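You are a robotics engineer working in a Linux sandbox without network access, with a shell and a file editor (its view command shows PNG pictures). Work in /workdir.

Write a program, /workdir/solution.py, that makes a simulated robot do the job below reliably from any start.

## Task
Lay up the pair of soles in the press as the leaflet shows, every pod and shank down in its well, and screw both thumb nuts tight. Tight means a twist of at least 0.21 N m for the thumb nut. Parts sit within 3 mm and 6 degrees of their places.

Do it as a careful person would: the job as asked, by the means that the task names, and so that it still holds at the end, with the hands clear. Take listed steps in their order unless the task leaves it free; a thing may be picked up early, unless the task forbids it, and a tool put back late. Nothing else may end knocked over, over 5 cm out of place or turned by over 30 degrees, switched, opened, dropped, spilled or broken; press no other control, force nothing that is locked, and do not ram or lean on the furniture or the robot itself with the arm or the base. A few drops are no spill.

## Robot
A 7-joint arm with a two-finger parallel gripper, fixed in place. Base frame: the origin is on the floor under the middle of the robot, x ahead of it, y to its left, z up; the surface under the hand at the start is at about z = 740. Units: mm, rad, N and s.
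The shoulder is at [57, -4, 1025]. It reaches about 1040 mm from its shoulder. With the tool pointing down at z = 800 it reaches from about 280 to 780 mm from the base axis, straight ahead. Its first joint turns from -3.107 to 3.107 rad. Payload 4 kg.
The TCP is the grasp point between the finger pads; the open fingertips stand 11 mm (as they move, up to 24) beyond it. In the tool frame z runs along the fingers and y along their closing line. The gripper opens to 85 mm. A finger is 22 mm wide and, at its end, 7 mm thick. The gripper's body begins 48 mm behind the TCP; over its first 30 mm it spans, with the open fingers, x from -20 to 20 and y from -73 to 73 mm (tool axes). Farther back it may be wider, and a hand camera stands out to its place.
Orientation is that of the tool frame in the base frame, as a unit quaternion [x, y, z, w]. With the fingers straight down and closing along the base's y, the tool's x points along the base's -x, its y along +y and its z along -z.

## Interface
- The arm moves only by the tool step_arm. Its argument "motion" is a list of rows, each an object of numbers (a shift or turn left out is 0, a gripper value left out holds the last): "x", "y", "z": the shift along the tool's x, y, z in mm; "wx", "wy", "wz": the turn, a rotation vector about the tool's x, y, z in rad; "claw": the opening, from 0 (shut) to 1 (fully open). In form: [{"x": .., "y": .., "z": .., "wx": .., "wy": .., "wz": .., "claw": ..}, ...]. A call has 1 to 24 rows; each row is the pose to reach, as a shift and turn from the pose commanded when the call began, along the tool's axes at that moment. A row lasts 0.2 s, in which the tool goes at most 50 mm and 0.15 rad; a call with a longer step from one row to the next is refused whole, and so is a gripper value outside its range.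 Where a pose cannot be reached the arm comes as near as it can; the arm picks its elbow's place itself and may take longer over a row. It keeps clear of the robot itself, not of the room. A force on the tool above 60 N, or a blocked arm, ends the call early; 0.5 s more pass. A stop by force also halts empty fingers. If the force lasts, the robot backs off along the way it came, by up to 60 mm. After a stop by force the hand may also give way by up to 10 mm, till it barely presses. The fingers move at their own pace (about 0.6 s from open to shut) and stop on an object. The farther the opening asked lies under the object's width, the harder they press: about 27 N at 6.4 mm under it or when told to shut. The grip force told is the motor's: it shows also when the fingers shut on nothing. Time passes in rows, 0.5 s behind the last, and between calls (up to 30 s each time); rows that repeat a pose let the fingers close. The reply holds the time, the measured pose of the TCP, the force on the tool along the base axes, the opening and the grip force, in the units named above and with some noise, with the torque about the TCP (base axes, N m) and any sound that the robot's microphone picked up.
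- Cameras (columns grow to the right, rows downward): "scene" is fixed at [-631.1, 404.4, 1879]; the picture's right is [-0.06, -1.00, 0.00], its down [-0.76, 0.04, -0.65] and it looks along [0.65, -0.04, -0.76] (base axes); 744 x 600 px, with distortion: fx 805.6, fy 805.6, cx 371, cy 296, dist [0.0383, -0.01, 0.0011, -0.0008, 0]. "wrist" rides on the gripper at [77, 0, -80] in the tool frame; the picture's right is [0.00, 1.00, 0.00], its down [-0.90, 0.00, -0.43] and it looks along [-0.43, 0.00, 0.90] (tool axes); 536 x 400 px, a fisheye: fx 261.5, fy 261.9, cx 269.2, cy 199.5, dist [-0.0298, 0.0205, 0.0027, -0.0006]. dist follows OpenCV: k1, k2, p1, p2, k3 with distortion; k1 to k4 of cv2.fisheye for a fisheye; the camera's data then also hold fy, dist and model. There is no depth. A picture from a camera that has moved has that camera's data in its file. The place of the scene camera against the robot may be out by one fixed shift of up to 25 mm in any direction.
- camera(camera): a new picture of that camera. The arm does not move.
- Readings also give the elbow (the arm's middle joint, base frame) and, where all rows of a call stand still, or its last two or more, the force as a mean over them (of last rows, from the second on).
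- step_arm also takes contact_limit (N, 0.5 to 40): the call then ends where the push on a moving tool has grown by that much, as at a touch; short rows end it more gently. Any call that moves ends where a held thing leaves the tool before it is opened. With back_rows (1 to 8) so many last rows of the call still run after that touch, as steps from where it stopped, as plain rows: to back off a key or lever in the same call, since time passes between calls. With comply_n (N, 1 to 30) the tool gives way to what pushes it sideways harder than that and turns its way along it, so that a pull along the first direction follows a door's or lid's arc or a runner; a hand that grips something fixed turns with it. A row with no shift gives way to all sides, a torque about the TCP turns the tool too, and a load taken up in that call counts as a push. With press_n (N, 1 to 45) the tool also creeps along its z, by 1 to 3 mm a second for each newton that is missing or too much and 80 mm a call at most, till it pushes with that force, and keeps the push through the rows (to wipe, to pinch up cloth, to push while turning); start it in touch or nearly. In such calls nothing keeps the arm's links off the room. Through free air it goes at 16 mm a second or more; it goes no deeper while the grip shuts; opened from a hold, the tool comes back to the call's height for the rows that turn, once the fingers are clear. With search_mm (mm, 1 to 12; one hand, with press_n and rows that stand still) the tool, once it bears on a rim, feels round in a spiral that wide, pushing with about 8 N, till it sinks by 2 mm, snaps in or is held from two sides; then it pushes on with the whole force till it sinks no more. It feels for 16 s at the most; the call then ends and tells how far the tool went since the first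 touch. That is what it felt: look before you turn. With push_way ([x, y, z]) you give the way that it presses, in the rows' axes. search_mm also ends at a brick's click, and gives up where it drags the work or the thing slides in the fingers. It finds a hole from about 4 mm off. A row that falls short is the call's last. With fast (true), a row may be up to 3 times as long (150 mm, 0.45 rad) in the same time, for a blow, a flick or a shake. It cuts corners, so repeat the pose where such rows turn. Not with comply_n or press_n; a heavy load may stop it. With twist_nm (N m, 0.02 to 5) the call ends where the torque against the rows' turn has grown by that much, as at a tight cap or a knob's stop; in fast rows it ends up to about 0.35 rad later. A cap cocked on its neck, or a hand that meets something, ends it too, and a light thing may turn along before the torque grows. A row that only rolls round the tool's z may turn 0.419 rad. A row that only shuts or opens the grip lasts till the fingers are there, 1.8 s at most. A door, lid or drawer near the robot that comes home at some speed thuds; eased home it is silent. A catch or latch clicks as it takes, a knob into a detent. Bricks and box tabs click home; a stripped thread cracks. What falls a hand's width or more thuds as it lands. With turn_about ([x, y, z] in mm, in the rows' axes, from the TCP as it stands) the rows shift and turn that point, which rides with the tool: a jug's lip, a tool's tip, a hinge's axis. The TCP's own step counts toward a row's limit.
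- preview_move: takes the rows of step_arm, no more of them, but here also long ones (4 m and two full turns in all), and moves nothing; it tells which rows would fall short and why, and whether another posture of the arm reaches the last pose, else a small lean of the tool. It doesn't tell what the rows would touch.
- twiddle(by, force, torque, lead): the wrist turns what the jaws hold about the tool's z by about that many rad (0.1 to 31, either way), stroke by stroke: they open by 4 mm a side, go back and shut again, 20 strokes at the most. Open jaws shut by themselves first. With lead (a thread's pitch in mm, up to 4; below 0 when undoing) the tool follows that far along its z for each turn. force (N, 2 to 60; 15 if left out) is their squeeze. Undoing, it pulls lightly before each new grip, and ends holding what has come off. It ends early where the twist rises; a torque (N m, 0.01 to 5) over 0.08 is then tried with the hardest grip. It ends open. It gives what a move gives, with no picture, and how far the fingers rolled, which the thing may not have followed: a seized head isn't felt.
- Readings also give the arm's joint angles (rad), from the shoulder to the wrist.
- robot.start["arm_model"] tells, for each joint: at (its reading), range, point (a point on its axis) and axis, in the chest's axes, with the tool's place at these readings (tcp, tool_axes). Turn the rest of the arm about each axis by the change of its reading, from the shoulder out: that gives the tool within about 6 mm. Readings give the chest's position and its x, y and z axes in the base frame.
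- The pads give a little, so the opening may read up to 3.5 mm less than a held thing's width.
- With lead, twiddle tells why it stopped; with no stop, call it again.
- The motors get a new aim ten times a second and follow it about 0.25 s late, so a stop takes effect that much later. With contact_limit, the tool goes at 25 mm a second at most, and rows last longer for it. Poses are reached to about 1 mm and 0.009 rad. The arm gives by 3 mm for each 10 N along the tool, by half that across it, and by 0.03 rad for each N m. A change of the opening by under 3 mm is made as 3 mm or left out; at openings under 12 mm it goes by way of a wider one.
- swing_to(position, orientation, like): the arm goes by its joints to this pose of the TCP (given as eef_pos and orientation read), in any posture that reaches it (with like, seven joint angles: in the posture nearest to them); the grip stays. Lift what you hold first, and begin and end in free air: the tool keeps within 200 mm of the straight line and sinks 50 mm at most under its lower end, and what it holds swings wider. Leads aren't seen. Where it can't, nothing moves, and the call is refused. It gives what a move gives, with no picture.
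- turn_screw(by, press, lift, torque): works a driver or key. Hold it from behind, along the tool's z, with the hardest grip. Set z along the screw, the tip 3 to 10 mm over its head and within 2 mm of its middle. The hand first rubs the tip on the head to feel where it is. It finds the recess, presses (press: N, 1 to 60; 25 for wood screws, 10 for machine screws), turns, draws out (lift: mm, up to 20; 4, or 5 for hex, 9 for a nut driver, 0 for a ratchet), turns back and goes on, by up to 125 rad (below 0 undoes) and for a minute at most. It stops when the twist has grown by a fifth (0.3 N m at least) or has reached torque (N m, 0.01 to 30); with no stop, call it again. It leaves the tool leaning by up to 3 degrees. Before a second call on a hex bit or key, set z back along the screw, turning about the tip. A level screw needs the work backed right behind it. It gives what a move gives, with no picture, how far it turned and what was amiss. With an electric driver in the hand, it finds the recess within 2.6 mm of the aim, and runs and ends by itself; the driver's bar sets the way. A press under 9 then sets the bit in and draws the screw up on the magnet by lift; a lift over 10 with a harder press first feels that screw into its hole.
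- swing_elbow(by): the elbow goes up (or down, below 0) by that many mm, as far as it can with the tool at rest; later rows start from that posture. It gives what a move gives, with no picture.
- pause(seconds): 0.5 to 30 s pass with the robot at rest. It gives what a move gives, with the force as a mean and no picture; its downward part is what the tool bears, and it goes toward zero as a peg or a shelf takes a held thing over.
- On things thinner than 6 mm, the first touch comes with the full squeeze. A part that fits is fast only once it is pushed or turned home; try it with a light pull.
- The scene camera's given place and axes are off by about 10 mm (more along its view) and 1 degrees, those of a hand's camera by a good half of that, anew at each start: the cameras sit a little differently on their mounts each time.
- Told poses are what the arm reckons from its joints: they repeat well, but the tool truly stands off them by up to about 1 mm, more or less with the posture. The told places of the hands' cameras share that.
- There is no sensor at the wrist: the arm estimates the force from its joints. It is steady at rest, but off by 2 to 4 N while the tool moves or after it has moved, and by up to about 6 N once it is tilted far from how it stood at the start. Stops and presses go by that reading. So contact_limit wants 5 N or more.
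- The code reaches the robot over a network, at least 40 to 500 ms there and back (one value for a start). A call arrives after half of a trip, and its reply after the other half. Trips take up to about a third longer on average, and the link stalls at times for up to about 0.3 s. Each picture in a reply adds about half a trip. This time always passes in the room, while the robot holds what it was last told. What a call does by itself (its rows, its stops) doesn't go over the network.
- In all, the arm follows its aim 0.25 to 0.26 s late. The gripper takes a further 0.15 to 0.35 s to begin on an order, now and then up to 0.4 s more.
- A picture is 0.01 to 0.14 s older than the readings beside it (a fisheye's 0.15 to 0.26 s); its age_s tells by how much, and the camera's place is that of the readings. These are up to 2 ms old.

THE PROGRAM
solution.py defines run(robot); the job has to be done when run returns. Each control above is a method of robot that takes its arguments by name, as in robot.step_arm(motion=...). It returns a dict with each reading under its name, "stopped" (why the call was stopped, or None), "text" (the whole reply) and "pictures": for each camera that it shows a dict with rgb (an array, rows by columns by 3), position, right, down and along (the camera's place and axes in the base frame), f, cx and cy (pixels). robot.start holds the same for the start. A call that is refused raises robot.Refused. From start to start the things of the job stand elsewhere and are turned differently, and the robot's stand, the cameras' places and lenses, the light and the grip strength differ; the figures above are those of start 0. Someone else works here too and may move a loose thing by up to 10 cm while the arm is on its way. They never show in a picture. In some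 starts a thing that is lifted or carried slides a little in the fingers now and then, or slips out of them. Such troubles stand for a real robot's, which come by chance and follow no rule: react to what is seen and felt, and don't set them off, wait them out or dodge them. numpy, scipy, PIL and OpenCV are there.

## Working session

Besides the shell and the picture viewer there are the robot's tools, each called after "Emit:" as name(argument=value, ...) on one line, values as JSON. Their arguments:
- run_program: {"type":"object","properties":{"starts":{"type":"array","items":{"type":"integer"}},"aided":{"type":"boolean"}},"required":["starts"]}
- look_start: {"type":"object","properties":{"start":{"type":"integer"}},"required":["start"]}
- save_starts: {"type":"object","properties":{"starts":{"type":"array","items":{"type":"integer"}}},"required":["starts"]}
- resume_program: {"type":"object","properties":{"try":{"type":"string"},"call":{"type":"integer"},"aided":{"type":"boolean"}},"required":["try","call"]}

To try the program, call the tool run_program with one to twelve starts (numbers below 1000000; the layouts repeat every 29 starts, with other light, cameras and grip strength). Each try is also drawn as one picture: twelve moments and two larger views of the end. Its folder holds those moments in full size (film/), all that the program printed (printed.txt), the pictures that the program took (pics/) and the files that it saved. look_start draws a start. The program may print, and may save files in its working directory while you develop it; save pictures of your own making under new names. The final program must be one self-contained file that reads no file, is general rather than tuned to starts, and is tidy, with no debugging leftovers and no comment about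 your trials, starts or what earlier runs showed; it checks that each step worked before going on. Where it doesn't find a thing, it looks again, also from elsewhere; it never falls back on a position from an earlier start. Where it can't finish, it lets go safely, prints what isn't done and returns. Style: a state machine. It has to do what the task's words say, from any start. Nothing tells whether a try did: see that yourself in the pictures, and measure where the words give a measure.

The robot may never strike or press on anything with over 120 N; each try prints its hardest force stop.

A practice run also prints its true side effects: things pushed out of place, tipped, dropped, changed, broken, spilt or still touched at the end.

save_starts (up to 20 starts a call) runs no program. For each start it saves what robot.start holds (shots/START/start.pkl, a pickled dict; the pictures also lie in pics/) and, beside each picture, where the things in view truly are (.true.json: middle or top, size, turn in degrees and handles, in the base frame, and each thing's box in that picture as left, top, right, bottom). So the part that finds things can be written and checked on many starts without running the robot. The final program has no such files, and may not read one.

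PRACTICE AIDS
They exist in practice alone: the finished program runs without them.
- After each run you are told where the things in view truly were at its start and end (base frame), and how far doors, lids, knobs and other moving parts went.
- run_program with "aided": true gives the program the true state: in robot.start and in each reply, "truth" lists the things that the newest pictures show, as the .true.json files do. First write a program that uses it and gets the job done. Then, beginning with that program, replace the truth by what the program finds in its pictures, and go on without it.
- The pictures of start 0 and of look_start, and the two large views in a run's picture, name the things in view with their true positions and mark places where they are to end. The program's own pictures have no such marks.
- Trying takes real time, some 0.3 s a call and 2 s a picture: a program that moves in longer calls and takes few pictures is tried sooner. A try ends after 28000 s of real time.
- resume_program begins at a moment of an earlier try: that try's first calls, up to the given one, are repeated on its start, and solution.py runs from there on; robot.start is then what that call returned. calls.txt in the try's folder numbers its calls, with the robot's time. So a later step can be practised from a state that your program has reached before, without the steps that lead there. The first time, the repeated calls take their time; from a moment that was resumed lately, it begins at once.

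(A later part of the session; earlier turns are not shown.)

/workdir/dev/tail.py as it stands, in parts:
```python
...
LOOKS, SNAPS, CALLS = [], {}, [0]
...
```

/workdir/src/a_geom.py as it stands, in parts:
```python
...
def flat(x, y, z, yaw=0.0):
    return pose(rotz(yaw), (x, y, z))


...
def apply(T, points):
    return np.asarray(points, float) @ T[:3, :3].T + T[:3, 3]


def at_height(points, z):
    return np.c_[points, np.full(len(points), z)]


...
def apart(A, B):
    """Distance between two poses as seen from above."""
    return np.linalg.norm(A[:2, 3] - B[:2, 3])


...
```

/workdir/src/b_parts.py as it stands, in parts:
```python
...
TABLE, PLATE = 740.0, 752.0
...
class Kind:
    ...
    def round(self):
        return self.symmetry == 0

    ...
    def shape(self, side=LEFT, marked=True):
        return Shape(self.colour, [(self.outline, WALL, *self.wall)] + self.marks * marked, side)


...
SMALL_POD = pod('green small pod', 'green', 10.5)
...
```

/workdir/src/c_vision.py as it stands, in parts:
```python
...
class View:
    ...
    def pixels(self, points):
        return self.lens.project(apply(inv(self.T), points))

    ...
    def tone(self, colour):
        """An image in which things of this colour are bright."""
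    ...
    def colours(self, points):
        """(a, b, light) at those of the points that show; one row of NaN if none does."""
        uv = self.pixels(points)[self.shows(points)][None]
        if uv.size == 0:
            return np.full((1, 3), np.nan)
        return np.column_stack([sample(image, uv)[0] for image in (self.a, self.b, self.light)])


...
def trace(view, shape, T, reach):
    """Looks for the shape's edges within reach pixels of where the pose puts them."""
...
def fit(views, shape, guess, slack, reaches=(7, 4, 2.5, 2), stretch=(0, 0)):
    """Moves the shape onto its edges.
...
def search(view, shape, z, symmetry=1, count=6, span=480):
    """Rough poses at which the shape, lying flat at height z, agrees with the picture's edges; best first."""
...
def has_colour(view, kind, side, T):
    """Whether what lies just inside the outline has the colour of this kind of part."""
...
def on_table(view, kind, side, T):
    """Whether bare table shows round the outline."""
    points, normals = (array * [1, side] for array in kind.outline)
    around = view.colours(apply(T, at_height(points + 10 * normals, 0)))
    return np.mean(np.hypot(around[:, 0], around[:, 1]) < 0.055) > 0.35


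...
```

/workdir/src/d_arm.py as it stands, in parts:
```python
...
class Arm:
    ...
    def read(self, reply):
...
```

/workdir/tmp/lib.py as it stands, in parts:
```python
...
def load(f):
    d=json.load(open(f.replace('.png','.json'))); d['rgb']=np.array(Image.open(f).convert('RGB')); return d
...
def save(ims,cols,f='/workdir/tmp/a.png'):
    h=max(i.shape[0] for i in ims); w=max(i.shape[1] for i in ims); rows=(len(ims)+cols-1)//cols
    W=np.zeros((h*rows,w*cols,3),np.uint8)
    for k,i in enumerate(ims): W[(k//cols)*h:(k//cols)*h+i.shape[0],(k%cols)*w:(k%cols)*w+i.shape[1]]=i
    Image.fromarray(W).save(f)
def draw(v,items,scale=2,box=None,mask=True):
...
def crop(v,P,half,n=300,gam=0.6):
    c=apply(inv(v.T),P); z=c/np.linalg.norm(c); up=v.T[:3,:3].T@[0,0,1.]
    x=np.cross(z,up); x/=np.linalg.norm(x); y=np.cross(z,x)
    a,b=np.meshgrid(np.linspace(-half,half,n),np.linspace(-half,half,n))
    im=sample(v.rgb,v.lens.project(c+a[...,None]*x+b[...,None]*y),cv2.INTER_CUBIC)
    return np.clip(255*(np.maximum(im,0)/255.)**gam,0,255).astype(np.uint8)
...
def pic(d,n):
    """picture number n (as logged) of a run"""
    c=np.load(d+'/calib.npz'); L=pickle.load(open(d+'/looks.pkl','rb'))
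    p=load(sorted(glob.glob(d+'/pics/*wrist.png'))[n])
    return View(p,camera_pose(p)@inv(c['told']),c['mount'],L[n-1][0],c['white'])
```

```bash
cd /workdir; cat src/f_job.py dev/tail.py build.py snaps.py tmp/lib.py
```

```text
# ---------------------------------------------------------------- the job

class Job:
    """The state machine: each state is a method that returns the next one."""

    def __init__(self, robot):
        self.robot = robot
        self.arm = Arm(robot)
        self.told_mount = inv(self.arm.T) @ camera_pose(robot.start['pictures']['wrist'])
        self.mount = self.told_mount
        self.white = np.ones(3)
        self.press = self.leaflet = self.table = None
        self.todo = leaflet_steps()
        self.loose, self.placed = [], []
        self.part = self.grip = self.held = self.stretch = self.goal = None

    def work(self, state=None):
        state = state or self.find_press
        while state:
            snapshot(self, state)  #DEV
            state = state()

    # seeing

    def look(self, balance=False):
        picture = self.robot.camera(camera='wrist')['pictures']['wrist']
        if balance:
            self.white = table_colour(picture)
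        view = View(picture, camera_pose(picture) @ inv(self.told_mount), self.mount, self.arm.gap, self.white)
        LOOKS.append((self.arm.gap, view.tool))  #DEV
        return view

    def off_limits(self, T):
        x, y, _ = apply(inv(self.leaflet), T[:3, 3])
        return (x > 0 and abs(y) < LEAFLET_WIDTH / 2 + 0.3 * x) or polar(T)[0] > 1050

    def wanted(self):
        return [(step.kind, step.side if step.kind.sided else LEFT) for step in self.todo]

    def note(self, view, span=480):
        """Brings the list of loose parts up to date with a view."""
        wanted = self.wanted()
        for kind, side in dict.fromkeys(wanted):
            known = [part for part in self.loose if (part.kind, part.side) == (kind, side)]
            fits = [found for found in spot(view, kind, side, span) if not self.off_limits(found.T)]
            for part in known:
                distance = np.linalg.norm(part.T[:3, 3] - view.T[:3, 3])
                same = next((found for found in fits if apart(found.T, part.T) < 0.5 * kind.size + 4), None)
                if same:
                    fits.remove(same)
                    if distance < part.range + 60 or apart(same.T, part.T) > 6:
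                        part.T, part.range = same.T, distance
                    part.missed = False
                elif distance < 330 and view.shows(apply(part.T, 1.2 * body_points(kind, side))).all():
                    log('   missed', kind.name, self.show(part.T))  #DEV
                    part.missed = True
            for found in fits:
                known.append(Part(kind, side, found.T, np.linalg.norm(found.T[:3, 3] - view.T[:3, 3])))
                self.loose.append(known[-1])
                if self.table:  #DEV
                    log('   new', kind.name, self.show(found.T), found.match)  #DEV
            surplus = len(known) - wanted.count((kind, side))
            for part in [part for part in known if part.missed][:max(surplus, 0)]:
                self.loose.remove(part)

    def show(self, T):  #DEV
        T = inv(self.press) @ T  #DEV
        return np.r_[T[:3, 3], np.degrees(Rotation.from_matrix(T[:3, :3]).as_euler('xyz'))].round(1)  #DEV

    def missing(self):
        wanted, seen = self.wanted(), [(part.kind, part.side) for part in self.loose]
        return [entry for entry in wanted if seen.count(entry) < wanted.count(entry)]

    # moving

    def planner(self, without=None):
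        return Planner(self.press, self.leaflet, [part for part in self.loose + self.placed if part is not without])

    def fly(self, T, gap=None):
        stops = self.arm.ends(T)
        if self.leaflet is not None:
            points = np.vstack([hand_points(round(opening)) for opening in (self.arm.gap, gap or self.arm.gap)])
            if self.held is not None:
                points = np.vstack([points, apply(self.held, body_points(self.part.kind, self.part.side))])
            stops = route(Terrain(self.press, self.leaflet, self.loose + self.placed, 14), *stops, points)
        self.arm.follow(sweep(stops), gap)

    def overhead(self, x, y, z=1040, tilt=0.35):
        radius, *rest = polar(self.press @ pose(down(0, tilt), (x, y, z - PLATE)))
        return from_polar(np.clip(radius, 330, 650), *rest)

    # states

    def find_press(self):
        for azimuth in np.radians([22, 50, -5, 80, -35]):
            self.fly(from_polar(500, azimuth, 1050, 0, 0.35))
            view = self.look(balance=True)
            for guess in search(view, PRINT, PLATE, count=3):
                found = fit([view], PRINT, guess, (20, 20, 15, 0.03, 0.03, 0.1))
                if found.match > 0.78 and found.seen > 0.7:
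                    self.press = flat(*found.T[:2, 3], PLATE, yaw_of(found.T))
                    return self.gauge

    def gauge(self):
        views, offsets = [], [np.zeros(6)]
        for x, y, z, heading, tilt in ((0, 40, 140, np.pi / 2, 0.1), (-25, 60, 115, 0, 0.2), (-70, 0, 170, 0, 0.3),
                                       (-25, -60, 115, 0, 0.2), (0, -40, 140, -np.pi / 2, 0.1)):
            self.fly(self.press @ pose(down(heading, tilt), (x, y, z)))
            views.append(self.look())
            offsets.append(step_of(inv(self.arm.T) @ views[-1].tool))
        mount, self.press, miss = calibrate(views, self.mount, self.press)
        self.mount, self.told_mount = (nudge(np.mean(offsets, axis=0)) @ T for T in (mount, self.told_mount))
        log('press', self.press[:3, 3], np.degrees(yaw_of(self.press)), 'miss', miss, 'told', self.told_mount[:3, 3])  #DEV
        return self.find_leaflet

    def find_leaflet(self):
        for y in (0, -120, 120):
            self.fly(self.overhead(-40, y))
            view = self.look()
            for guess in search(view, LEAFLET_FOOT, TABLE, count=40):
                local = inv(self.press) @ guess
                if 128 < local[0, 3] < 280 and abs(local[1, 3]) < 300 and abs(yaw_of(local)) < 0.45:
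                    self.leaflet = guess
                    log('leaflet', self.show(guess))  #DEV
                    np.savez('calib.npz', mount=self.mount, told=self.told_mount, press=self.press, white=self.white, leaflet=guess)  #DEV
                    self.note(view)
                    return self.survey

    def survey(self):
        for stations in ([(-60, -340), (-240, -340), (-250, 0), (-240, 340), (-60, 340)],
                         [(-170, 500), (-200, 170), (-200, -170), (-170, -500)]):
            for x, y in stations:
                self.fly(self.overhead(x, y), STROKE)
                self.note(self.look())
            if not self.missing():
                break
        self.table = Table(np.vstack([apply(part.T, body_points(part.kind, part.side)) for part in self.loose]))
        log('missing', [(kind.name, side) for kind, side in self.missing()], len(self.loose))  #DEV
        return self.seek

    def seek(self):
        if not self.todo:
            return self.finish
        step = self.todo[0]
        parts = [part for part in self.loose if (part.kind, part.side) == self.wanted()[0]]
        self.part = part = min(parts, key=lambda part: apart(part.T, self.press @ step.place) + 2000 * part.missed)
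        log('==', str(step), self.show(part.T), 'r', polar(part.T)[0])  #DEV
        for _ in range(3):
            self.grip = self.choose_grip()
            before = part.T
            self.fly(part.T @ self.grip.T @ flat(0, 0, -100), self.grip.opening)
            self.note(self.look(), 300)
            if part.missed:
                raise Setback('not there')
            if apart(before, part.T) < 15:
                return self.pick

    def choose_grip(self):
        part, planner = self.part, self.planner()
        for grip in planner.ranked(part.kind, part.side, part.T, final=True):
            return grip
        others = self.planner(without=part)
        for grip in planner.ranked(part.kind, part.side, part.T, final=False)[:6]:
            if others.staging(part, grip, inv(grip.T), self.table) is not None:
                log('   stage with', polar(part.T @ grip.T)[3:], grip.width)  #DEV
                return grip
        raise Setback('no grip')

    def pick(self):
        part, grip = self.part, self.grip
        self.arm.line(raised(part.T @ grip.T, 28))
        found = locate(self.look(), part.kind, part.side, part.T)
        part.T = found.T
        tool = part.T @ grip.T
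        if self.arm.feel(tool, 8, step=9):
            log('   touched', self.arm.T[2, 3] - tool[2, 3])  #DEV
        self.arm.grip(grip.width - SHUT_BY)
        view = self.look()
        before = part.T
        if part.kind.round:
            part.T = flat(*part.T[:3, 3], yaw_of(tool))
        found = fit([view], part.kind.shape(part.side), part.T, (5, 5, 0, 0, 0, 0.1 * (not part.kind.round), 0.02, 0.05), (12, 7, 4, 2.5, 2))
        log('   shut', self.arm.gap, 'moved', step_of(inv(part.T) @ found.T)[[0, 1, 5]] * [1, 1, 57.3], found.seen, found.match, found.stretch * 100, 'J', self.arm.joints[[5, 6]])  #DEV
        self.stretch = found.stretch
        self.held = inv(view.tool) @ found.T
        self.loose.remove(part)
        return self.carry if grip.final else self.set_down

    def set_down(self):
        part = self.part
        spot = self.planner().staging(part, self.grip, self.held, self.table)
        log('   set down at', self.show(spot))  #DEV
        self.fly(raised(spot, 25) @ inv(self.held))
        self.gauge_hold(self.look())
        self.arm.feel(raised(spot, -1.5) @ inv(self.held))
        part.T, part.range = spot, np.inf
        self.loose.append(part)
        self.let_go()
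        return self.seek

    def let_go(self):
        self.arm.grip(self.arm.gap + 8)
        self.held = None

    def gauge_hold(self, view):
        part = self.part
        found = fit([view], part.kind.shape(part.side), view.tool @ self.held, (3, 1, 0.4, 0.005, 0.03, 0.02 * (not part.kind.round)), stretch=self.stretch)
        held = inv(view.tool) @ found.T
        change = step_of(inv(self.held) @ held)
        log('   in hand', change[:3], np.degrees(change[3:]), found.seen, found.match)  #DEV
        self.held = held

    def midsole(self):
        return next(part for part in self.placed if part.kind is MIDSOLE and part.side == self.todo[0].side)

    def place(self):
        """Where the part of the current step is to end."""
        step = self.todo[0]
        if step.kind in INSERTS:
            return self.midsole().T @ inv(flat(0, step.side * SOLE_Y, OUTSOLE.height)) @ step.place
        return self.press @ step.place

    def entry(self):
        """How far above its place the part first meets what guides it."""
        step = self.todo[0]
        return WELL_DEPTH if step.kind in INSERTS else (PIN_TOP if step.kind.sided else STUD_TOP) - step.place[2, 3]

    def carry(self):
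        kind, planner = self.part.kind, self.planner()
        turns = np.arange(0, 2 * np.pi, 2 * np.pi / (kind.symmetry or 24))
        rise = WELL_DEPTH - 2 if kind in INSERTS else 1
        costs = [planner.cost(raised(self.place() @ flat(0, 0, 0, turn), rise) @ inv(self.held), self.grip.width + 7) for turn in turns]
        self.turn = flat(0, 0, 0, turns[int(np.argmin(costs))])
        log('   goal cost', min(costs), np.degrees(turns[int(np.argmin(costs))]))  #DEV
        self.fly(raised(self.place() @ self.turn, self.entry() + 14) @ inv(self.held))
        return self.align

    def align(self):
        part = self.part
        view = self.look()
        self.gauge_hold(view)
        if part.kind in INSERTS:
            view.hide(apply(view.tool @ self.held, [(x, y, z) for x, y in part.kind.outline[0] for z in (0, 10)]))
            base = self.midsole()
            found = fit([view], MIDSOLE.shape(base.side), base.T, (2, 2, 0, 0, 0, 0.02), (4, 2.5, 2))
            log('   midsole', self.show(base.T)[[0, 1, 5]], self.show(found.T)[[0, 1, 5]], found.seen, found.match)  #DEV
            base.T = found.T
        self.goal = self.place() @ self.turn
        self.arm.line(raised(self.goal, self.entry() + 4) @ inv(self.held))
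        return self.seat

    def seat(self):
        self.arm.feel(raised(self.goal, -2) @ inv(self.held))
        left = (self.arm.T @ self.held)[2, 3] - self.goal[2, 3]
        log('   seat', left, step_of(inv(self.goal) @ self.arm.T @ self.held) * [1, 1, 1, 57.3, 57.3, 57.3], self.arm.force)  #DEV
        if self.part.kind in (BAR, NUT):  #DEV
            snapshot(self, self.check)  #DEV
            return None  #DEV
        self.let_go()
        return self.tamp if self.part.kind in INSERTS else self.check

    def tamp(self):
        top = raised(self.goal, WELL_DEPTH + tip_reach(0)) @ pose(down(0))
        self.arm.line(raised(top, 14))
        self.arm.grip(0)
        self.arm.feel(raised(top, -3), step=3)
        log('   tamp', self.arm.T[2, 3] - top[2, 3])  #DEV
        return self.check

    def check(self):
        part = self.part
        self.arm.line(raised(self.arm.aim, 60), 45 if part.kind in INSERTS else None)
        shape = part.kind.shape(part.side)
        if part.kind in INSERTS:
            shape.drop[:] = 0
        found = fit([self.look()], shape, self.goal, (3, 3, 0, 0, 0, 0.03 * (not part.kind.round)))
        log('   lies', step_of(inv(self.goal) @ found.T)[[0, 1, 5]] * [1, 1, 57.3], found.seen, found.match)  #DEV
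        part.T = found.T if part.kind.sided else self.goal
        self.placed.append(part)
        self.todo.pop(0)
        if len(self.placed) >= STOP:  #DEV
            return None  #DEV
        return self.seek

    def finish(self):
        return None


def run(robot):
    Job(robot).work()


# ---- development harness
import pickle, io, base64
LOOKS, SNAPS, CALLS = [], {}, [0]
def log(*words):
    print('%3d' % len(LOOKS), *[np.array2string(np.asarray(w), precision=2, suppress_small=True, max_line_width=200) if isinstance(w, (np.ndarray, float)) else w for w in words])
class _Counted:
    def __init__(s, robot): s._r = robot; s.start = robot.start; s.Refused = robot.Refused
    def __getattr__(s, name):
        f = getattr(s._r, name)
        def call(**kw):
            CALLS[0] += 1
            return f(**kw)
        return call
class _P(pickle.Pickler):
    def persistent_id(s, o):
        if isinstance(o, Kind): return 'K' + o.name
        if isinstance(o, _Counted): return 'robot'
        if isinstance(o, type) and globals().get(o.__name__) is o: return 'C' + o.__name__
        if getattr(o, '__self__', None).__class__ is Job: return 'M' + o.__name__
def snapshot(job, state):
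    f = io.BytesIO(); _P(f).dump((job.__dict__, state.__name__))
    SNAPS.setdefault(CALLS[0], (state.__name__, str(job.todo[0]) if job.todo else '', f.getvalue()))
def run(robot):
    robot = _Counted(robot)
    try:
        if RESUME is None:
            return Job(robot).work()
        job = Job.__new__(Job)
        class _U(pickle.Unpickler):
            def persistent_load(s, k):
                if k[0] == 'M': return getattr(job, k[1:])
                return robot if k == 'robot' else globals()[k[1:]] if k[0] == 'C' else next(x for x in STOCK if x.name == k[1:])
        CALLS[0] = RESUME[0]
        d, name = _U(io.BytesIO(base64.b64decode(RESUME[1]))).load()
        job.__dict__.update(FRESH); job.__dict__.update(d)
        np.savez('calib.npz', mount=job.mount, told=job.told_mount, press=job.press, white=job.white)
        job.work(getattr(job, RESUME[2] or name))
    finally:
        pickle.dump(LOOKS, open('looks.pkl', 'wb')); pickle.dump(SNAPS, open('snaps.pkl', 'wb'))
FRESH = {}
"""build.py final | build.py [stop=N] [from=RUN:CALL[:state]] [extra=file]"""
import sys,glob,pickle,base64,re,subprocess
src=''.join(open(f).read() for f in sorted(glob.glob('/workdir/src/*.py')))
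o=dict(a.split('=') for a in sys.argv[1:] if '=' in a)
if 'final' in sys.argv:
    out=''.join(l for l in src.splitlines(True) if '#DEV' not in l)
    out=re.sub(r'\n\n\n+(    )',r'\n\n\1',out); out=re.sub(r'\n{4,}','\n\n\n',out)
else:
    out=src+open('/workdir/dev/tail.py').read()+f"STOP = {o.get('stop',99)}\n"
    if 'from' in o:
        run,call,*st=o['from'].split(':'); S=pickle.load(open(glob.glob(f'/workdir/runs/{run}*')[0]+'/snaps.pkl','rb'))
        out+=f"RESUME = ({call}, {base64.b64encode(S[int(call)][2])!r}, {(st or [None])[0]!r})\n"
    else: out+="RESUME = None\n"
    if 'extra' in o: out+=open(o['extra']).read()
open('/workdir/solution.py','w').write(out)
subprocess.run([sys.executable,'-c','import solution'],cwd='/workdir')
import sys,glob,pickle
S=pickle.load(open(glob.glob(f'/workdir/runs/{sys.argv[1]}*')[0]+'/snaps.pkl','rb'))
print('; '.join(f'{k} {v[0]} {v[1]}' for k,v in S.items() if len(sys.argv)<3 or v[0] in sys.argv[2:]))
import sys,json,glob,os,pickle,time
import numpy as np
from PIL import Image
np.set_printoptions(precision=3,suppress=True,linewidth=200)
for _f in sorted(glob.glob('/workdir/src/*.py')): exec(compile(open(_f).read(),_f,'exec'))
def load(f):
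    d=json.load(open(f.replace('.png','.json'))); d['rgb']=np.array(Image.open(f).convert('RGB')); return d
_a=np.radians(25.46); MT=pose(np.array([[0,1,0],[-np.cos(_a),0,-np.sin(_a)],[-np.sin(_a),0,np.cos(_a)]]).T,[77,0,-80])
def mkview(f,mount=MT,gap=85,white=None):
    d=load(f); return View(d,camera_pose(d)@inv(MT),mount,gap,table_colour(d) if white is None else white)
def save(ims,cols,f='/workdir/tmp/a.png'):
    h=max(i.shape[0] for i in ims); w=max(i.shape[1] for i in ims); rows=(len(ims)+cols-1)//cols
    W=np.zeros((h*rows,w*cols,3),np.uint8)
    for k,i in enumerate(ims): W[(k//cols)*h:(k//cols)*h+i.shape[0],(k%cols)*w:(k%cols)*w+i.shape[1]]=i
    Image.fromarray(W).save(f)
def draw(v,items,scale=2,box=None,mask=True):
    im=np.clip(255*(v.rgb/255)**0.7,0,255).astype(np.uint8)
    if mask: im[v.clear==0]=im[v.clear==0]*0.7+np.array([40,0,40])
    im=cv2.resize(im,None,fx=scale,fy=scale,interpolation=cv2.INTER_CUBIC)
    for shape,T in items:
        e=trace(v,shape,T,2); u=v.pixels(apply(T,e.points))
        for p,o,s,d in zip(u,e.found,e.seen,e.shift):
            if s: cv2.circle(im,tuple(((p+0.5)*scale-0.5).round().astype(int)),1,(0,255,255) if o and abs(d)<1 else (255,0,255),-1)
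    if box is not None: im=im[int(box[1]*scale):int(box[3]*scale),int(box[0]*scale):int(box[2]*scale)]
    return im
def ortho(v,Tf,xr,yr,z,res):
    X,Y=np.meshgrid(np.arange(xr[0],xr[1],res),np.arange(yr[1],yr[0],-res))
    return np.clip(255*(np.maximum(sample(v.rgb,v.pixels(apply(Tf,np.stack([X,Y,np.full_like(X,z)],-1))),cv2.INTER_CUBIC),0)/255)**.7,0,255).astype(np.uint8)
def crop(v,P,half,n=300,gam=0.6):
    c=apply(inv(v.T),P); z=c/np.linalg.norm(c); up=v.T[:3,:3].T@[0,0,1.]
    x=np.cross(z,up); x/=np.linalg.norm(x); y=np.cross(z,x)
    a,b=np.meshgrid(np.linspace(-half,half,n),np.linspace(-half,half,n))
    im=sample(v.rgb,v.lens.project(c+a[...,None]*x+b[...,None]*y),cv2.INTER_CUBIC)
    return np.clip(255*(np.maximum(im,0)/255.)**gam,0,255).astype(np.uint8)
def truth(n):
    out={}
    for f in sorted(glob.glob(f'/workdir/shots/{n%29}/pics/*.true.json')):
        for t in json.load(open(f))['things']: out[(t['name'],round(t['centre'][0]),round(t['centre'][1]))]=t
    return list(out.values())
def xyy(T): return np.r_[T[:3,3],np.degrees(yaw_of(T))].round(1)
def runviews(d):
    c=np.load(d+'/calib.npz'); vs=[]
    for f in sorted(glob.glob(d+'/pics/*wrist.png'))[1:]:
        p=load(f); v=View(p,camera_pose(p)@inv(c['told']),c['mount'],85,c['white']); v.f=f; vs.append(v)
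    return c,vs
KINDS_=[OUTSOLE,MIDSOLE,BOARD,SHANK,HEEL_POD,BALL_POD,SMALL_POD,BAR,NUT]
def pic(d,n):
    """picture number n (as logged) of a run"""
    c=np.load(d+'/calib.npz'); L=pickle.load(open(d+'/looks.pkl','rb'))
    p=load(sorted(glob.glob(d+'/pics/*wrist.png'))[n])
    return View(p,camera_pose(p)@inv(c['told']),c['mount'],L[n-1][0],c['white'])
```

View /workdir/runs/013_start0/film.png

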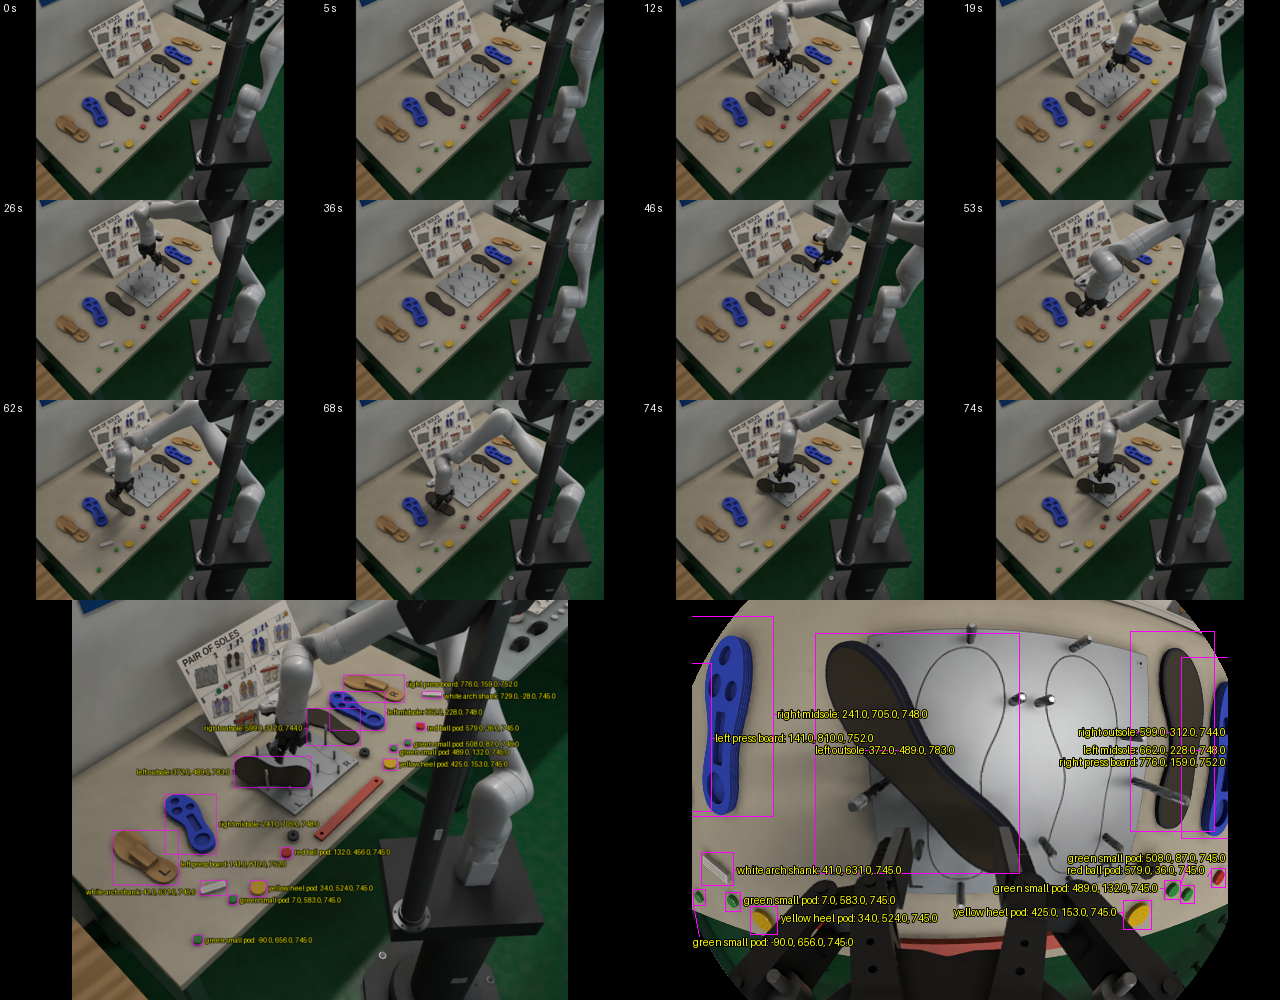

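View /workdir/start0/pics/000_scene.png

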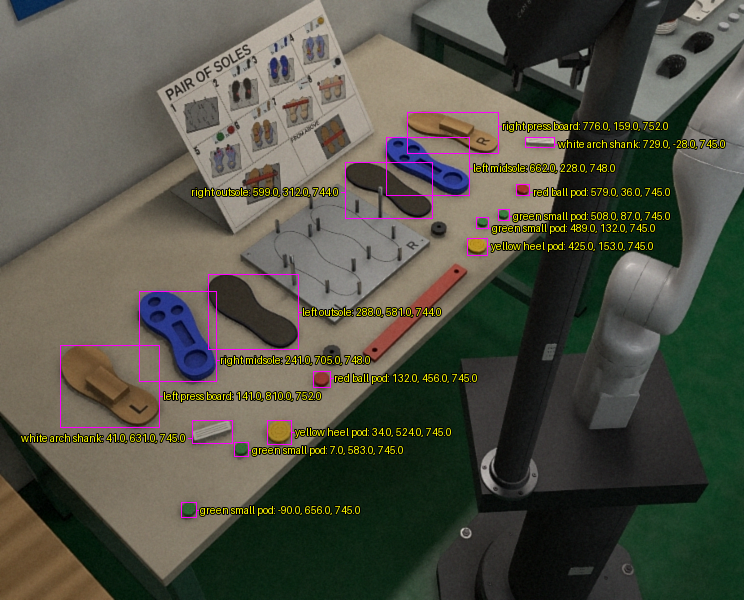

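```bash
cd /workdir; cat runs/013_start0/calls.txt | tail -12 | cut -c1-400; cat runs/013_start0/printed.txt | tail -20 | cut -c1-300; ls runs/013_start0 runs/013_start0/film; ls runs | tail
```

```text
22 52.9 s step_arm
23 53.1 s camera
24 57.6 s step_arm
25 57.8 s camera
26 62.2 s step_arm
27 62.4 s camera
28 65.5 s step_arm
29 65.8 s camera
30 68.0 s step_arm
31 69.9 s step_arm
32 70.1 s camera
33 73.9 s step_arm
 15    stopped: stopped in row 15: the held thing left the tool; the commanded pose is now the measured one force [-0.2 -0.4 -3.2] z 865.1
Traceback (most recent call last):
  File "solution.py", line 1220, in run
    return Job(robot).work()
           ~~~~~~~~~~~~~~~^^
  File "solution.py", line 922, in work
    state = state()
  File "solution.py", line 1136, in carry
    self.fly(raised(self.place() @ self.turn, self.entry() + 14) @ inv(self.held))
    ~~~~~~~~^^^^^^^^^^^^^^^^^^^^^^^^^^^^^^^^^^^^^^^^^^^^^^^^^^^^^^^^^^^^^^^^^^^^^^
  File "solution.py", line 987, in fly
    self.arm.follow(sweep(stops), gap)
    ~~~~~~~~~~~~~~~^^^^^^^^^^^^^^^^^^^
  File "solution.py", line 694, in follow
    raise Setback(self.stopped or 'the arm fell short')
<run_path>.Setback: stopped in row 15: the held thing left the tool; the commanded pose is now the measured one
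runs/013_start0:
calib.npz
calls.txt
film
film.png
looks.pkl
pics
printed.txt
snaps.pkl
solution.py

runs/013_start0/film:
00_0s.png
01_5s.png
02_12s.png
03_19s.png
04_26s.png
05_36s.png
06_46s.png
07_53s.png
08_62s.png
09_68s.png
10_74s.png
11_74s.png
007_start0
007_start1
007_start3
007_start4
008_start0
009_start0
010_start0
011_start0
012_start0
013_start0
```

```bash
cd /workdir; python - <<'E'
import re
s=open('dev/tail.py').read()
s=s.replace("""    print('%3d' % len(LOOKS), *[np.array2string(np.asarray(w), precision=2, suppress_small=True, max_line_width=200) if isinstance(w, (np.ndarray, float)) else w for w in words])""",
"""    with open('log.txt', 'a') as f:
        print('%3d' % len(LOOKS), *[np.array2string(np.asarray(w), precision=2, suppress_small=True, max_line_width=200) if isinstance(w, (np.ndarray, float)) else w for w in words], file=f)""")
open('dev/tail.py','w').write(s)
E
python build.py
```

```text
(no output)
```

Emit:
run_program(starts=[1,4,5])

```text
start 1: the program crashed; ended at 132 s after 57 calls; force stops 0; side effects: none; picture: runs/014_start1/film.png
truly, at the start (base frame, mm): left outsole middle [293.0, 565.0, 744.0], turned -43.0 degrees; left midsole middle [660.0, 202.0, 748.0], turned -46.0 degrees; left press board middle [68.0, 756.0, 752.0], turned -162.0 degrees; yellow heel pod middle [117.0, 460.0, 745.0], turned -50.0 degrees; red ball pod middle [123.0, 390.0, 745.0], turned 39.0 degrees; green small pod middle [58.0, 482.0, 745.0], turned 93.0 degrees; green small pod middle [4.0, 518.0, 745.0], turned 111.0 degrees; white arch shank middle [85.0, 522.0, 745.0], turned 47.0 degrees; right outsole middle [581.0, 287.0, 744.0], turned -54.0 degrees; right midsole middle [213.0, 637.0, 748.0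], turned -44.0 degrees; right press board middle [755.0, 52.0, 752.0], turned -148.0 degrees; yellow heel pod middle [476.0, 132.0, 745.0], turned 126.0 degrees; red ball pod middle [597.0, 62.0, 745.0], turned 142.0 degrees; green small pod middle [694.0, -76.0, 745.0], turned 93.0 degrees; green small pod middle [533.0, 50.0, 745.0], turned -110.0 degrees; white arch shank middle [598.0, -38.0, 745.0], turned -51.0 degrees
truly, at the end (base frame, mm): left outsole middle [391.0, 463.0, 756.0], turned -45.0 degrees; left midsole middle [608.0, 195.0, 748.0], turned -43.0 degrees; left press board middle [68.0, 756.0, 752.0], turned -162.0 degrees; yellow heel pod middle [117.0, 460.0, 745.0], turned -50.0 degrees; red ball pod middle [123.0, 390.0, 745.0], turned 39.0 degrees; green small pod middle [58.0, 482.0, 745.0], turned 93.0 degrees; green small pod middle [4.0, 518.0, 745.0], turned 111.0 degrees; white arch shank middle [85.0, 522.0, 745.0], turned 47.0 degrees; right outsole middle [469.0, 385.0, 756.0], turned -45.0 degrees; right midsole middle [213.0, 637.0, 748.0], turned -44.0 degrees; right press board middle [755.0, 52.0, 752.0], turned -148.0 degrees; yellow heel pod middle [476.0, 132.0, 745.0], turned 126.0 degrees; red ball pod middle [597.0, 62.0, 745.0], turned 142.0 degrees; green small pod middle [694.0, -76.0, 745.0], turned 93.0 degrees; green small pod middle [533.0, 50.0, 745.0], turned -110.0 degrees; white arch shank middle [598.0, -38.0, 745.0], turned -51.0 degrees
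Traceback (most recent call last):
  File "solution.py", line 1221, in run
    return Job(robot).work()
           ~~~~~~~~~~~~~~~^^
  File "solution.py", line 922, in work
    state = state()
  File "solution.py", line 1074, in pick
    part.T = found.T
             ^^^^^^^
AttributeError: 'NoneType' object has no attribute 'T'

start 4: the program crashed; ended at 322 s after 165 calls; force stops 0; side effects: none; picture: runs/014_start4/film.png
truly, at the start (base frame, mm): left outsole middle [498.0, 346.0, 744.0], turned -87.0 degrees; left midsole middle [616.0, -203.0, 748.0], turned -74.0 degrees; left press board middle [598.0, 634.0, 752.0], turned 68.0 degrees; yellow heel pod middle [383.0, 656.0, 745.0], turned -171.0 degrees; red ball pod middle [429.0, 590.0, 745.0], turned 19.0 degrees; green small pod middle [321.0, 145.0, 745.0], turned -93.0 degrees; green small pod middle [345.0, 349.0, 745.0], turned -87.0 degrees; white arch shank middle [367.0, 494.0, 745.0], turned -3.0 degrees; right outsole middle [556.0, -69.0, 744.0], turned -89.0 degrees; right midsole middle [504.0, 482.0, 748.0], turned -96.0 degrees; right press board middle [516.0, -397.0, 752.0], turned 136.0 degrees; yellow heel pod middle [342.0, -108.0, 745.0], turned -79.0 degrees; red ball pod middle [349.0, -314.0, 745.0], turned 73.0 degrees; green small pod middle [416.0, 36.0, 745.0], turned -73.0 degrees; green small pod middle [409.0, -253.0, 745.0], turned -89.0 degrees; white arch shank middle [392.0, -181.0, 745.0], turned -63.0 degrees
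truly, at the end (base frame, mm): left outsole middle [554.0, 200.0, 756.0], turned -90.0 degrees; left midsole middle [555.0, 199.0, 768.0], turned -90.0 degrees; left press board middle [598.0, 634.0, 752.0], turned 68.0 degrees; yellow heel pod middle [480.0, 88.0, 772.0], turned -126.0 degrees; red ball pod middle [429.0, 590.0, 745.0], turned 19.0 degrees; green small pod middle [321.0, 145.0, 745.0], turned -93.0 degrees; green small pod middle [345.0, 349.0, 745.0], turned -87.0 degrees; white arch shank middle [544.0, 204.0, 772.0], turned -90.0 degrees; right outsole middle [554.0, 90.0, 756.0], turned -89.0 degrees; right midsole middle [554.0, 89.0, 768.0], turned -90.0 degrees; right press board middle [516.0, -397.0, 752.0], turned 136.0 degrees; yellow heel pod middle [482.0, 200.0, 772.0], turned -108.0 degrees; red ball pod middle [349.0, -314.0, 745.0], turned 73.0 degrees; green small pod middle [416.0, 36.0, 745.0], turned -73.0 degrees; green small pod middle [409.0, -253.0, 745.0], turned -89.0 degrees; white arch shank middle [542.0, 83.0, 772.0], turned -89.0 degrees
Traceback (most recent call last):
  File "solution.py", line 1221, in run
    return Job(robot).work()
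           ~~~~~~~~~~~~~~~^^
  File "solution.py", line 922, in work
    state = state()
  File "solution.py", line 1050, in seek
    self.grip = self.choose_grip()
                ~~~~~~~~~~~~~~~~^^
  File "solution.py", line 1068, in choose_grip
    raise Setback('no grip')
<run_path>.Setback: no grip

start 5: the program crashed; ended at 351 s after 179 calls; force stops 0; side effects: none; picture: runs/014_start5/film.png
truly, at the start (base frame, mm): left outsole middle [546.0, 363.0, 744.0], turned -90.0 degrees; left midsole middle [556.0, -179.0, 748.0], turned -90.0 degrees; left press board middle [641.0, 642.0, 752.0], turned -1.0 degrees; yellow heel pod middle [373.0, 326.0, 745.0], turned 96.0 degrees; red ball pod middle [490.0, 536.0, 745.0], turned 0.0 degrees; green small pod middle [321.0, 519.0, 745.0], turned -79.0 degrees; green small pod middle [389.0, 691.0, 745.0], turned -137.0 degrees; white arch shank middle [443.0, 595.0, 745.0], turned -21.0 degrees; right outsole middle [562.0, -64.0, 744.0], turned -88.0 degrees; right midsole middle [587.0, 462.0, 748.0], turned -89.0 degrees; right press board middle [680.0, -286.0, 752.0], turned -84.0 degrees; yellow heel pod middle [363.0, -275.0, 745.0], turned 35.0 degrees; red ball pod middle [505.0, -365.0, 745.0], turned -132.0 degrees; green small pod middle [398.0, -111.0, 745.0], turned -151.0 degrees; green small pod middle [388.0, -389.0, 745.0], turned 138.0 degrees; white arch shank middle [364.0, -158.0, 745.0], turned 79.0 degrees
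truly, at the end (base frame, mm): left outsole middle [554.0, 200.0, 756.0], turned -91.0 degrees; left midsole middle [554.0, 200.0, 768.0], turned -90.0 degrees; left press board middle [641.0, 642.0, 752.0], turned -1.0 degrees; yellow heel pod middle [481.0, 201.0, 772.0], turned 114.0 degrees; red ball pod middle [490.0, 536.0, 745.0], turned 0.0 degrees; green small pod middle [321.0, 519.0, 745.0], turned -79.0 degrees; green small pod middle [389.0, 691.0, 745.0], turned -137.0 degrees; white arch shank middle [541.0, 206.0, 777.0], turned -90.0 degrees; right outsole middle [555.0, 90.0, 756.0], turned -89.0 degrees; right midsole middle [555.0, 90.0, 768.0], turned -90.0 degrees; right press board middle [680.0, -286.0, 752.0], turned -84.0 degrees; yellow heel pod middle [481.0, 89.0, 772.0], turned 124.0 degrees; red ball pod middle [505.0, -365.0, 745.0], turned -132.0 degrees; green small pod middle [398.0, -111.0, 745.0], turned -151.0 degrees; green small pod middle [388.0, -389.0, 745.0], turned 138.0 degrees; white arch shank middle [543.0, 83.0, 772.0], turned 90.0 degrees
Traceback (most recent call last):
  File "solution.py", line 1221, in run
    return Job(robot).work()
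           ~~~~~~~~~~~~~~~^^
  File "solution.py", line 922, in work
    state = state()
  File "solution.py", line 1055, in seek
    raise Setback('not there')
<run_path>.Setback: not there
```

```bash
cd /workdir; tail -12 runs/014_start1/log.txt | cut -c1-200; echo; sed -n '/shank (left/,$p' runs/014_start4/log.txt | cut -c1-200; echo; sed -n '/shank (left/,$p' runs/014_start5/log.txt | cut -c1-200
```

```text
 15    goal cost 0.04 0.
 16    in hand [ 0.08 -0.02 -0.14] [ 0.    0.06 -0.02] 0.66 0.97
 16    seat -0.33 [-0.01  0.46 -0.33 -0.09  0.11  0.17] [0.9 1.4 1.6]
 17    lies [-0.66  0.14 -0.05] 1. 0.93
 17 == outsole (right) [   8.5 -202.1  -12.     0.     0.    -9.2] r 593.21
 20    shut 51.9 moved [-0.28 -1.1   1.94] 0.66 0.99 [-0.83 -3.72] J [ 0.57 -0.19]
 20    goal cost 0. 0.
 21    in hand [ 0.03 -0.01 -0.11] [-0.02  0.1   0.07] 0.66 0.99
 21    seat -0.21 [-0.04 -0.03 -0.21 -0.02  0.07 -0.09] [-0.1 -0.4 -0.8]
 22    lies [-0.53  0.41  0.04] 1. 0.94
 22 == midsole (left) [   6.4 -319.   -12.     0.     0.    -1. ] r 633.66
 23    missed thumb nut [-207.7 -387.8  -12.     0.     0.   -44.9]

 32 == shank (left) [-188.3  349.   -12.     0.     0.    87.4] r 582.65
 33    missed green small pod [-210.5  204.   -12.     0.     0.     0.2]
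 35    shut 18.1 moved [-0.67 -0.8  -0.75] 0.7 0.96 [0.6  0.26] J [ 1.19 -0.11]
 35    goal cost 0.12 0.
 36    in hand [-0.04  0.03  0.05] [-0.    0.03  0.01] 0.7 0.98
 36    midsole [ 0.7 54.8  0.1] [ 0.6 54.1  0.2] 0.64 0.94
 36    seat 6.56 [-0.19  0.71  6.56 -0.04  0.08 -0.02] [-0.5 -0.3 -0.4]
 36    tamp 0.26
 37    lies [ 1.32 -0.94 -0.33] 1. 1.
 37 == shank (right) [-159.1 -326.   -12.     0.     0.    26.9] r 379.87
 38    missed green small pod [-145.1 -399.5  -12.     0.     0.     0.2]
 38    missed press board [ -38.1 -543.2  -12.     0.     0.  -133.6]
 40    shut 18.1 moved [-0.34 -0.58 -0.77] 0.7 0.94 [ 0.16 -0.2 ] J [0.74 0.02]
 40    goal cost 0.05 0.
 41    in hand [-0.2   0.06  0.04] [ 0.   -0.24  0.09] 0.7 0.96
 41    midsole [  0.1 -55.6   0.1] [  0.  -55.9  -0.1] 0.64 0.98
 41    seat 6.74 [ 0.25  0.08  6.74  0.01 -0.02 -0.06] [-1.4 -0.4 -0.3]
 41    tamp 0.16
 42    lies [ 0.5  -0.15  0.76] 1. 1.
 42 == yellow heel pod (left) [-209.  -255.2  -12.     0.     0.     0.2] r 304.99
 43    missed green small pod [-145.1 -399.5  -12.     0.     0.     0.2]
 45    shut 37.5 moved [-0.   -1.12  0.  ] 0.89 0.92 [-0.11 -0.58] J [ 0.4 -0.8]
 45    goal cost 0.37 315.
 46    in hand [ 0.17 -0.01  0.08] [ 0.01 -0.55 -0.  ] 0.89 0.95
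 46    midsole [ 0.6 54.1  0.2] [ 0.4 53.7  0.1] 0.8 0.82
 46    seat 7.05 [-0.43  0.2   7.05  0.09 -0.52  0.21] [ 0.6 -1.1  0.1]
 46    tamp -0.24
 47    lies [0.25 0.37 0.  ] 1. 0.87
 47 == yellow heel pod (right) [-171.   513.5  -12.     0.     0.     0.2] r 735.28
 47    stage with [-0.07  0.17  0.  ] 37.7
 50    shut 37.5 moved [ 0.08 -0.77  0.  ] 0.87 1. [-0.13 -0.1 ] J [ 1.15 -0.43]
 50    set down at [-181.   454.   -12.     0.     0.    60.2]
 51    in hand [ 0.06 -0.01  0.09] [ 0.02 -0.11  0.  ] 0.87 0.95
 51 == yellow heel pod (right) [-181.   454.   -12.     0.     0.    60.2] r 677.66
 54    shut 37.5 moved [ 0.24 -1.07  0.  ] 0.88 0.85 [0.69 0.66] J [ 1.29 -1.36]
 54    goal cost 0.17 45.
 55    in hand [ 0.13 -0.06  0.07] [-0.02 -0.4   0.  ] 0.88 0.96
 55    midsole [  0.  -55.9  -0.1] [  0.9 -56.   -0.2] 0.79 0.83
 55    seat 8.97 [ 0.   -0.1   8.97 -0.07  0.05 -0.01] [-0.3 -1.6  2.2]
 55    tamp 0.06
 56    lies [-0.94  0.26  0.  ] 1. 0.87
 56 == green small pod (left) [-136.6 -111.2  -12.     0.     0.     0.2] r 359.33

 36 == shank (left) [-111.4  449.8  -12.     0.     0.    69.5] r 706.93
 36    stage with [ 0.22  0.17 -0.  ] 18
 39    shut 18.2 moved [-0.13 -0.81 -0.1 ] 0.69 1. [-0.25 -0.39] J [0.93 0.37]
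 39    set down at [-128.2  429.9  -12.     0.     0.    69.4]
 40    in hand [-0.21  0.03 -0.03] [ 0.   -0.25  0.24] 0.69 0.92
 40 == shank (left) [-128.2  429.9  -12.     0.     0.    69.4] r 681.07
 43    shut 18.2 moved [ 0.18 -0.54  0.09] 0.7 1. [ 0.44 -0.18] J [1.22 0.29]
 43    goal cost 0.12 0.
 44    in hand [ 2.55 -0.01  0.03] [0.   1.37 0.1 ] 0.72 0.81
 44    midsole [-0.  54.7 -0.1] [ 0.2 55.  -0.1] 0.64 0.97
 44    seat 10.33 [ 0.27  0.24 10.33  0.1   0.3   0.25] [-0.4 -0.4  0.7]
 44    tamp 5.86
 45    lies [-1.08 -0.03 -0.59] 1. 0.92
 45 == shank (right) [-190.5 -302.4  -12.     0.     0.   169.6] r 343.
 48    shut 18.2 moved [-0.09  0.2  -0.09] 0.68 0.98 [ 0.01 -0.14] J [0.4  0.81]
 48    goal cost 0.05 180.
 49    in hand [0.06 0.   0.  ] [0.   0.04 0.02] 0.68 0.94
 49    midsole [  0.1 -55.5   0.4] [  0.2 -55.4   0.3] 0.65 0.96
 49    seat 6.4 [ 0.15  0.4   6.4   0.22  0.08 -0.03] [ 0.1 -0.5  0.8]
 49    tamp -1.04
 50    lies [-0.58  0.37 -0.05] 1. 1.
 50 == yellow heel pod (left) [-181.1  181.1  -12.     0.     0.    -0.2] r 451.87
 53    shut 37.6 moved [-0.4  -0.45  0.  ] 0.89 0.96 [-0.12  0.03] J [0.59 0.19]
 53    goal cost 0.18 60.
 54    in hand [0.12 0.01 0.08] [ 0.01 -0.2   0.  ] 0.89 0.96
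 54    midsole [ 0.2 55.  -0.1] [-0.1 55.2 -0.4] 0.86 0.86
 54    seat 5.78 [-0.43 -0.31  5.78  0.06 -0.1  -0.  ] [0.4 1.6 1.2]
 54    tamp -0.74
 55    lies [-0.2  -0.57  0.  ] 1. 0.88
 55 == yellow heel pod (right) [-191.9 -419.2  -12.     0.     0.    -0.2] r 409.2
 56    missed green small pod [-156.8 -255.1  -12.     0.     0.    -0.2]
 58    shut 37.3 moved [0.33 0.59 0.  ] 0.89 0.97 [ 0.15 -0.4 ] J [0.58 0.52]
 58    goal cost 0.18 45.
 59    in hand [0.1  0.   0.11] [ 0.02 -0.04 -0.  ] 0.89 0.97
 59    midsole [  0.2 -55.4   0.3] [ -0.  -55.    0.1] 0.82 0.84
 59    seat 5.87 [-0.52  0.15  5.87 -0.18  0.16  0.14] [-0.4  0.2 -0.7]
 59    tamp -0.54
 60    lies [-0.02  0.27  0.  ] 1. 0.87
 60 == green small pod (left) [-232.8  374.4  -12.     0.     0.    -0.2] r 580.98
 61    missed green small pod [-232.8  374.4  -12.     0.     0.    -0.2]
```

```bash
cd /workdir; cat > tmp/t1.py <<'E'
exec(open('tmp/lib.py').read())
ims=[]
for d,n,xy in (('runs/014_start5',61,(-232.8,374.4)),('runs/014_start5',56,(-156.8,-255.1)),('runs/014_start4',33,(-210.5,204)),('runs/014_start4',38,(-145.1,-399.5)),('runs/014_start4',43,(-145.1,-399.5))):
    c=np.load(d+'/calib.npz'); v=pic(d,n); T=c['press']@flat(*xy,-12)
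    ims.append(crop(v,T[:3,3]+[0,0,5],35,256))
    g=search(v,SMALL_POD.shape(marked=False),TABLE,0,12,300)
    print([round(apart(x,T),1) for x in g])
    f=fit([v],SMALL_POD.shape(marked=False),T,(30,30,0,0,0,0),(5,3,2)); print(f.seen,f.match,apart(f.T,T),has_colour(v,SMALL_POD,1,f.T),on_table(v,SMALL_POD,1,f.T))
    p,nn=SMALL_POD.outline
    print(np.median(v.colours(apply(f.T,at_height(p-4*nn,8.8))),0), np.median(v.colours(apply(f.T,at_height(p+10*nn,0))),0))
save(ims,5)
E
python tmp/t1.py
```

```text
[np.float64(0.6), np.float64(154.9), np.float64(107.6), np.float64(128.3), np.float64(103.2), np.float64(110.7), np.float64(113.9), np.float64(125.5), np.float64(185.3), np.float64(193.4), np.float64(183.2), np.float64(239.8)]
1.0 0.75 1.0535435820206982 True True
[-0.867 -0.563  4.439] [-0.005  0.003  4.993]
[np.float64(278.7), np.float64(0.7), np.float64(249.0), np.float64(293.1), np.float64(320.9), np.float64(423.8), np.float64(314.3), np.float64(390.7), np.float64(263.7), np.float64(308.1), np.float64(373.3), np.float64(295.7)]
0.8611111111111112 0.8387096774193549 0.22250674255907554 True True
[-0.932 -0.609  4.642] [-0.006 -0.008  5.195]
[np.float64(1.4), np.float64(289.0), np.float64(171.3), np.float64(250.1), np.float64(282.8), np.float64(302.0), np.float64(188.9), np.float64(203.3), np.float64(268.7), np.float64(295.5), np.float64(228.8), np.float64(264.7)]
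1.0 0.6666666666666666 0.9263212434912302 True True
[-0.858 -0.569  4.375] [-0.01  -0.012  4.913]
[np.float64(288.6), np.float64(1.9), np.float64(162.3), np.float64(201.9), np.float64(152.4), np.float64(279.0), np.float64(277.1), np.float64(144.6), np.float64(130.5), np.float64(125.8), np.float64(170.8), np.float64(130.3)]
1.0 0.6388888888888888 2.1818955219020246 True True
[-0.895 -0.58   4.639] [-0.006  0.008  5.207]
[np.float64(288.4), np.float64(0.4), np.float64(405.4), np.float64(162.3), np.float64(163.7), np.float64(187.6), np.float64(166.6), np.float64(178.9), np.float64(150.0), np.float64(160.9), np.float64(177.9), np.float64(287.2)]
1.0 0.6944444444444444 1.2616302988672154 True True
[-0.859 -0.554  4.61 ] [-0.007  0.006  5.139]
```

View /workdir/tmp/a.png

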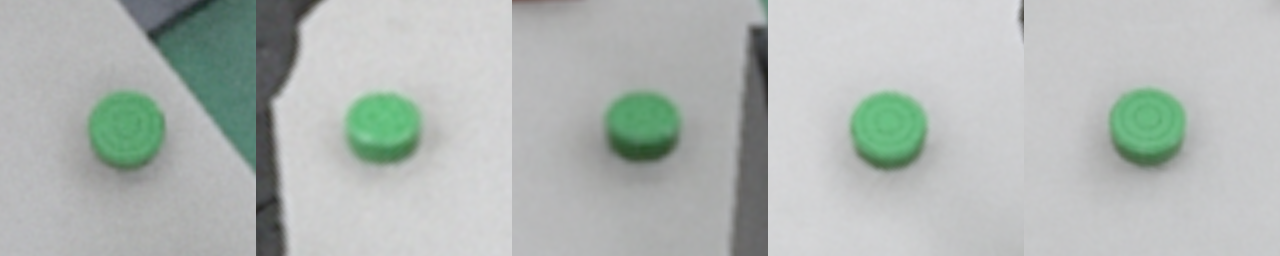

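```bash
cd /workdir; cat > tmp/t1.py <<'E'
exec(open('tmp/lib.py').read())
ims=[]
for d,n,xy in (('runs/014_start5',61,(-232.8,374.4)),('runs/014_start4',33,(-210.5,204)),('runs/014_start4',38,(-145.1,-399.5)),('runs/014_start4',43,(-145.1,-399.5))):
    c=np.load(d+'/calib.npz'); v=pic(d,n); T=c['press']@flat(*xy,-12)
    sh=SMALL_POD.shape(marked=False)
    f=fit([v],sh,T,(30,30,0,0,0,0),(5,3,2))
    e=trace(v,sh,f.T,2); print(e.shift.round(1)); print(np.linalg.norm(v.T[:3,3]-T[:3,3]))
    u=v.pixels(T[:3,3]+[0,0,5]).round().astype(int)
    ims.append(draw(v,[(sh,f.T)],8,(u[0]-20,u[1]-20,u[0]+20,u[1]+20)))
    t=v.tone('green')[u[1]-20:u[1]+20,u[0]-20:u[0]+20]
    ims.append(cv2.resize(np.dstack([np.clip(t*150+20,0,255)]*3).astype(np.uint8),None,fx=8,fy=8,interpolation=cv2.INTER_CUBIC))
save(ims,4)
E
python tmp/t1.py
```

```text
[ 0.1  0.2 -1.4 -1.5 -1.5 -1.4 -1.3 -1.4 -1.4 -1.4 -1.4 -0.1 -0.2 -0.1  0.4  0.3  0.5  0.2 -0.   0.2  0.1 -0.1 -0.1 -0.1 -0.   0.1 -0.1 -0.2 -0.2 -0.1  0.1  0.2  0.1  0.1  0.1  0. ]
226.12905030195714
[-0.3 -0.3 -1.6 -1.5 -1.4 -1.3 -1.3 -1.3 -0.3 -0.3 -1.5 -1.6 -0.3 -1.8 -1.8 -1.9 -1.8 -0.2 -0.4 -0.5 -0.5 -0.4 -0.3 -0.1 -0.  -0.  -0.  -0.  -0.  -0.1 -0.2 -0.2 -0.2 -0.3 -0.2 -0. ]
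300.3343992504133
[-1.4 -1.5 -0.4 -0.3 -1.5 -1.4 -1.4 -1.5 -1.5 -1.4 -1.3 -1.4 -1.4 -1.4 -0.3  0.2  0.1  0.   0.1  0.1 -0.  -0.  -0.2 -0.1 -0.1 -0.  -0.1 -0.  -0.1 -0.1 -0.1 -0.1  0.1  0.2  0.3 -1.3]
235.91015572602817
[ 0.2 -1.3 -1.5 -0.3 -1.6 -1.6 -1.5 -1.4 -1.3  0.2 -1.3 -1.4 -1.4 -1.3  0.1  0.  -0.  -0.   0.1  0.2  0.1  0.1 -0.  -0.1 -0.1 -0.1 -0.1 -0.1 -0.1 -0.1  0.1  0.2 -0.   0.1  0.2  0.2]
239.0465078338539
```

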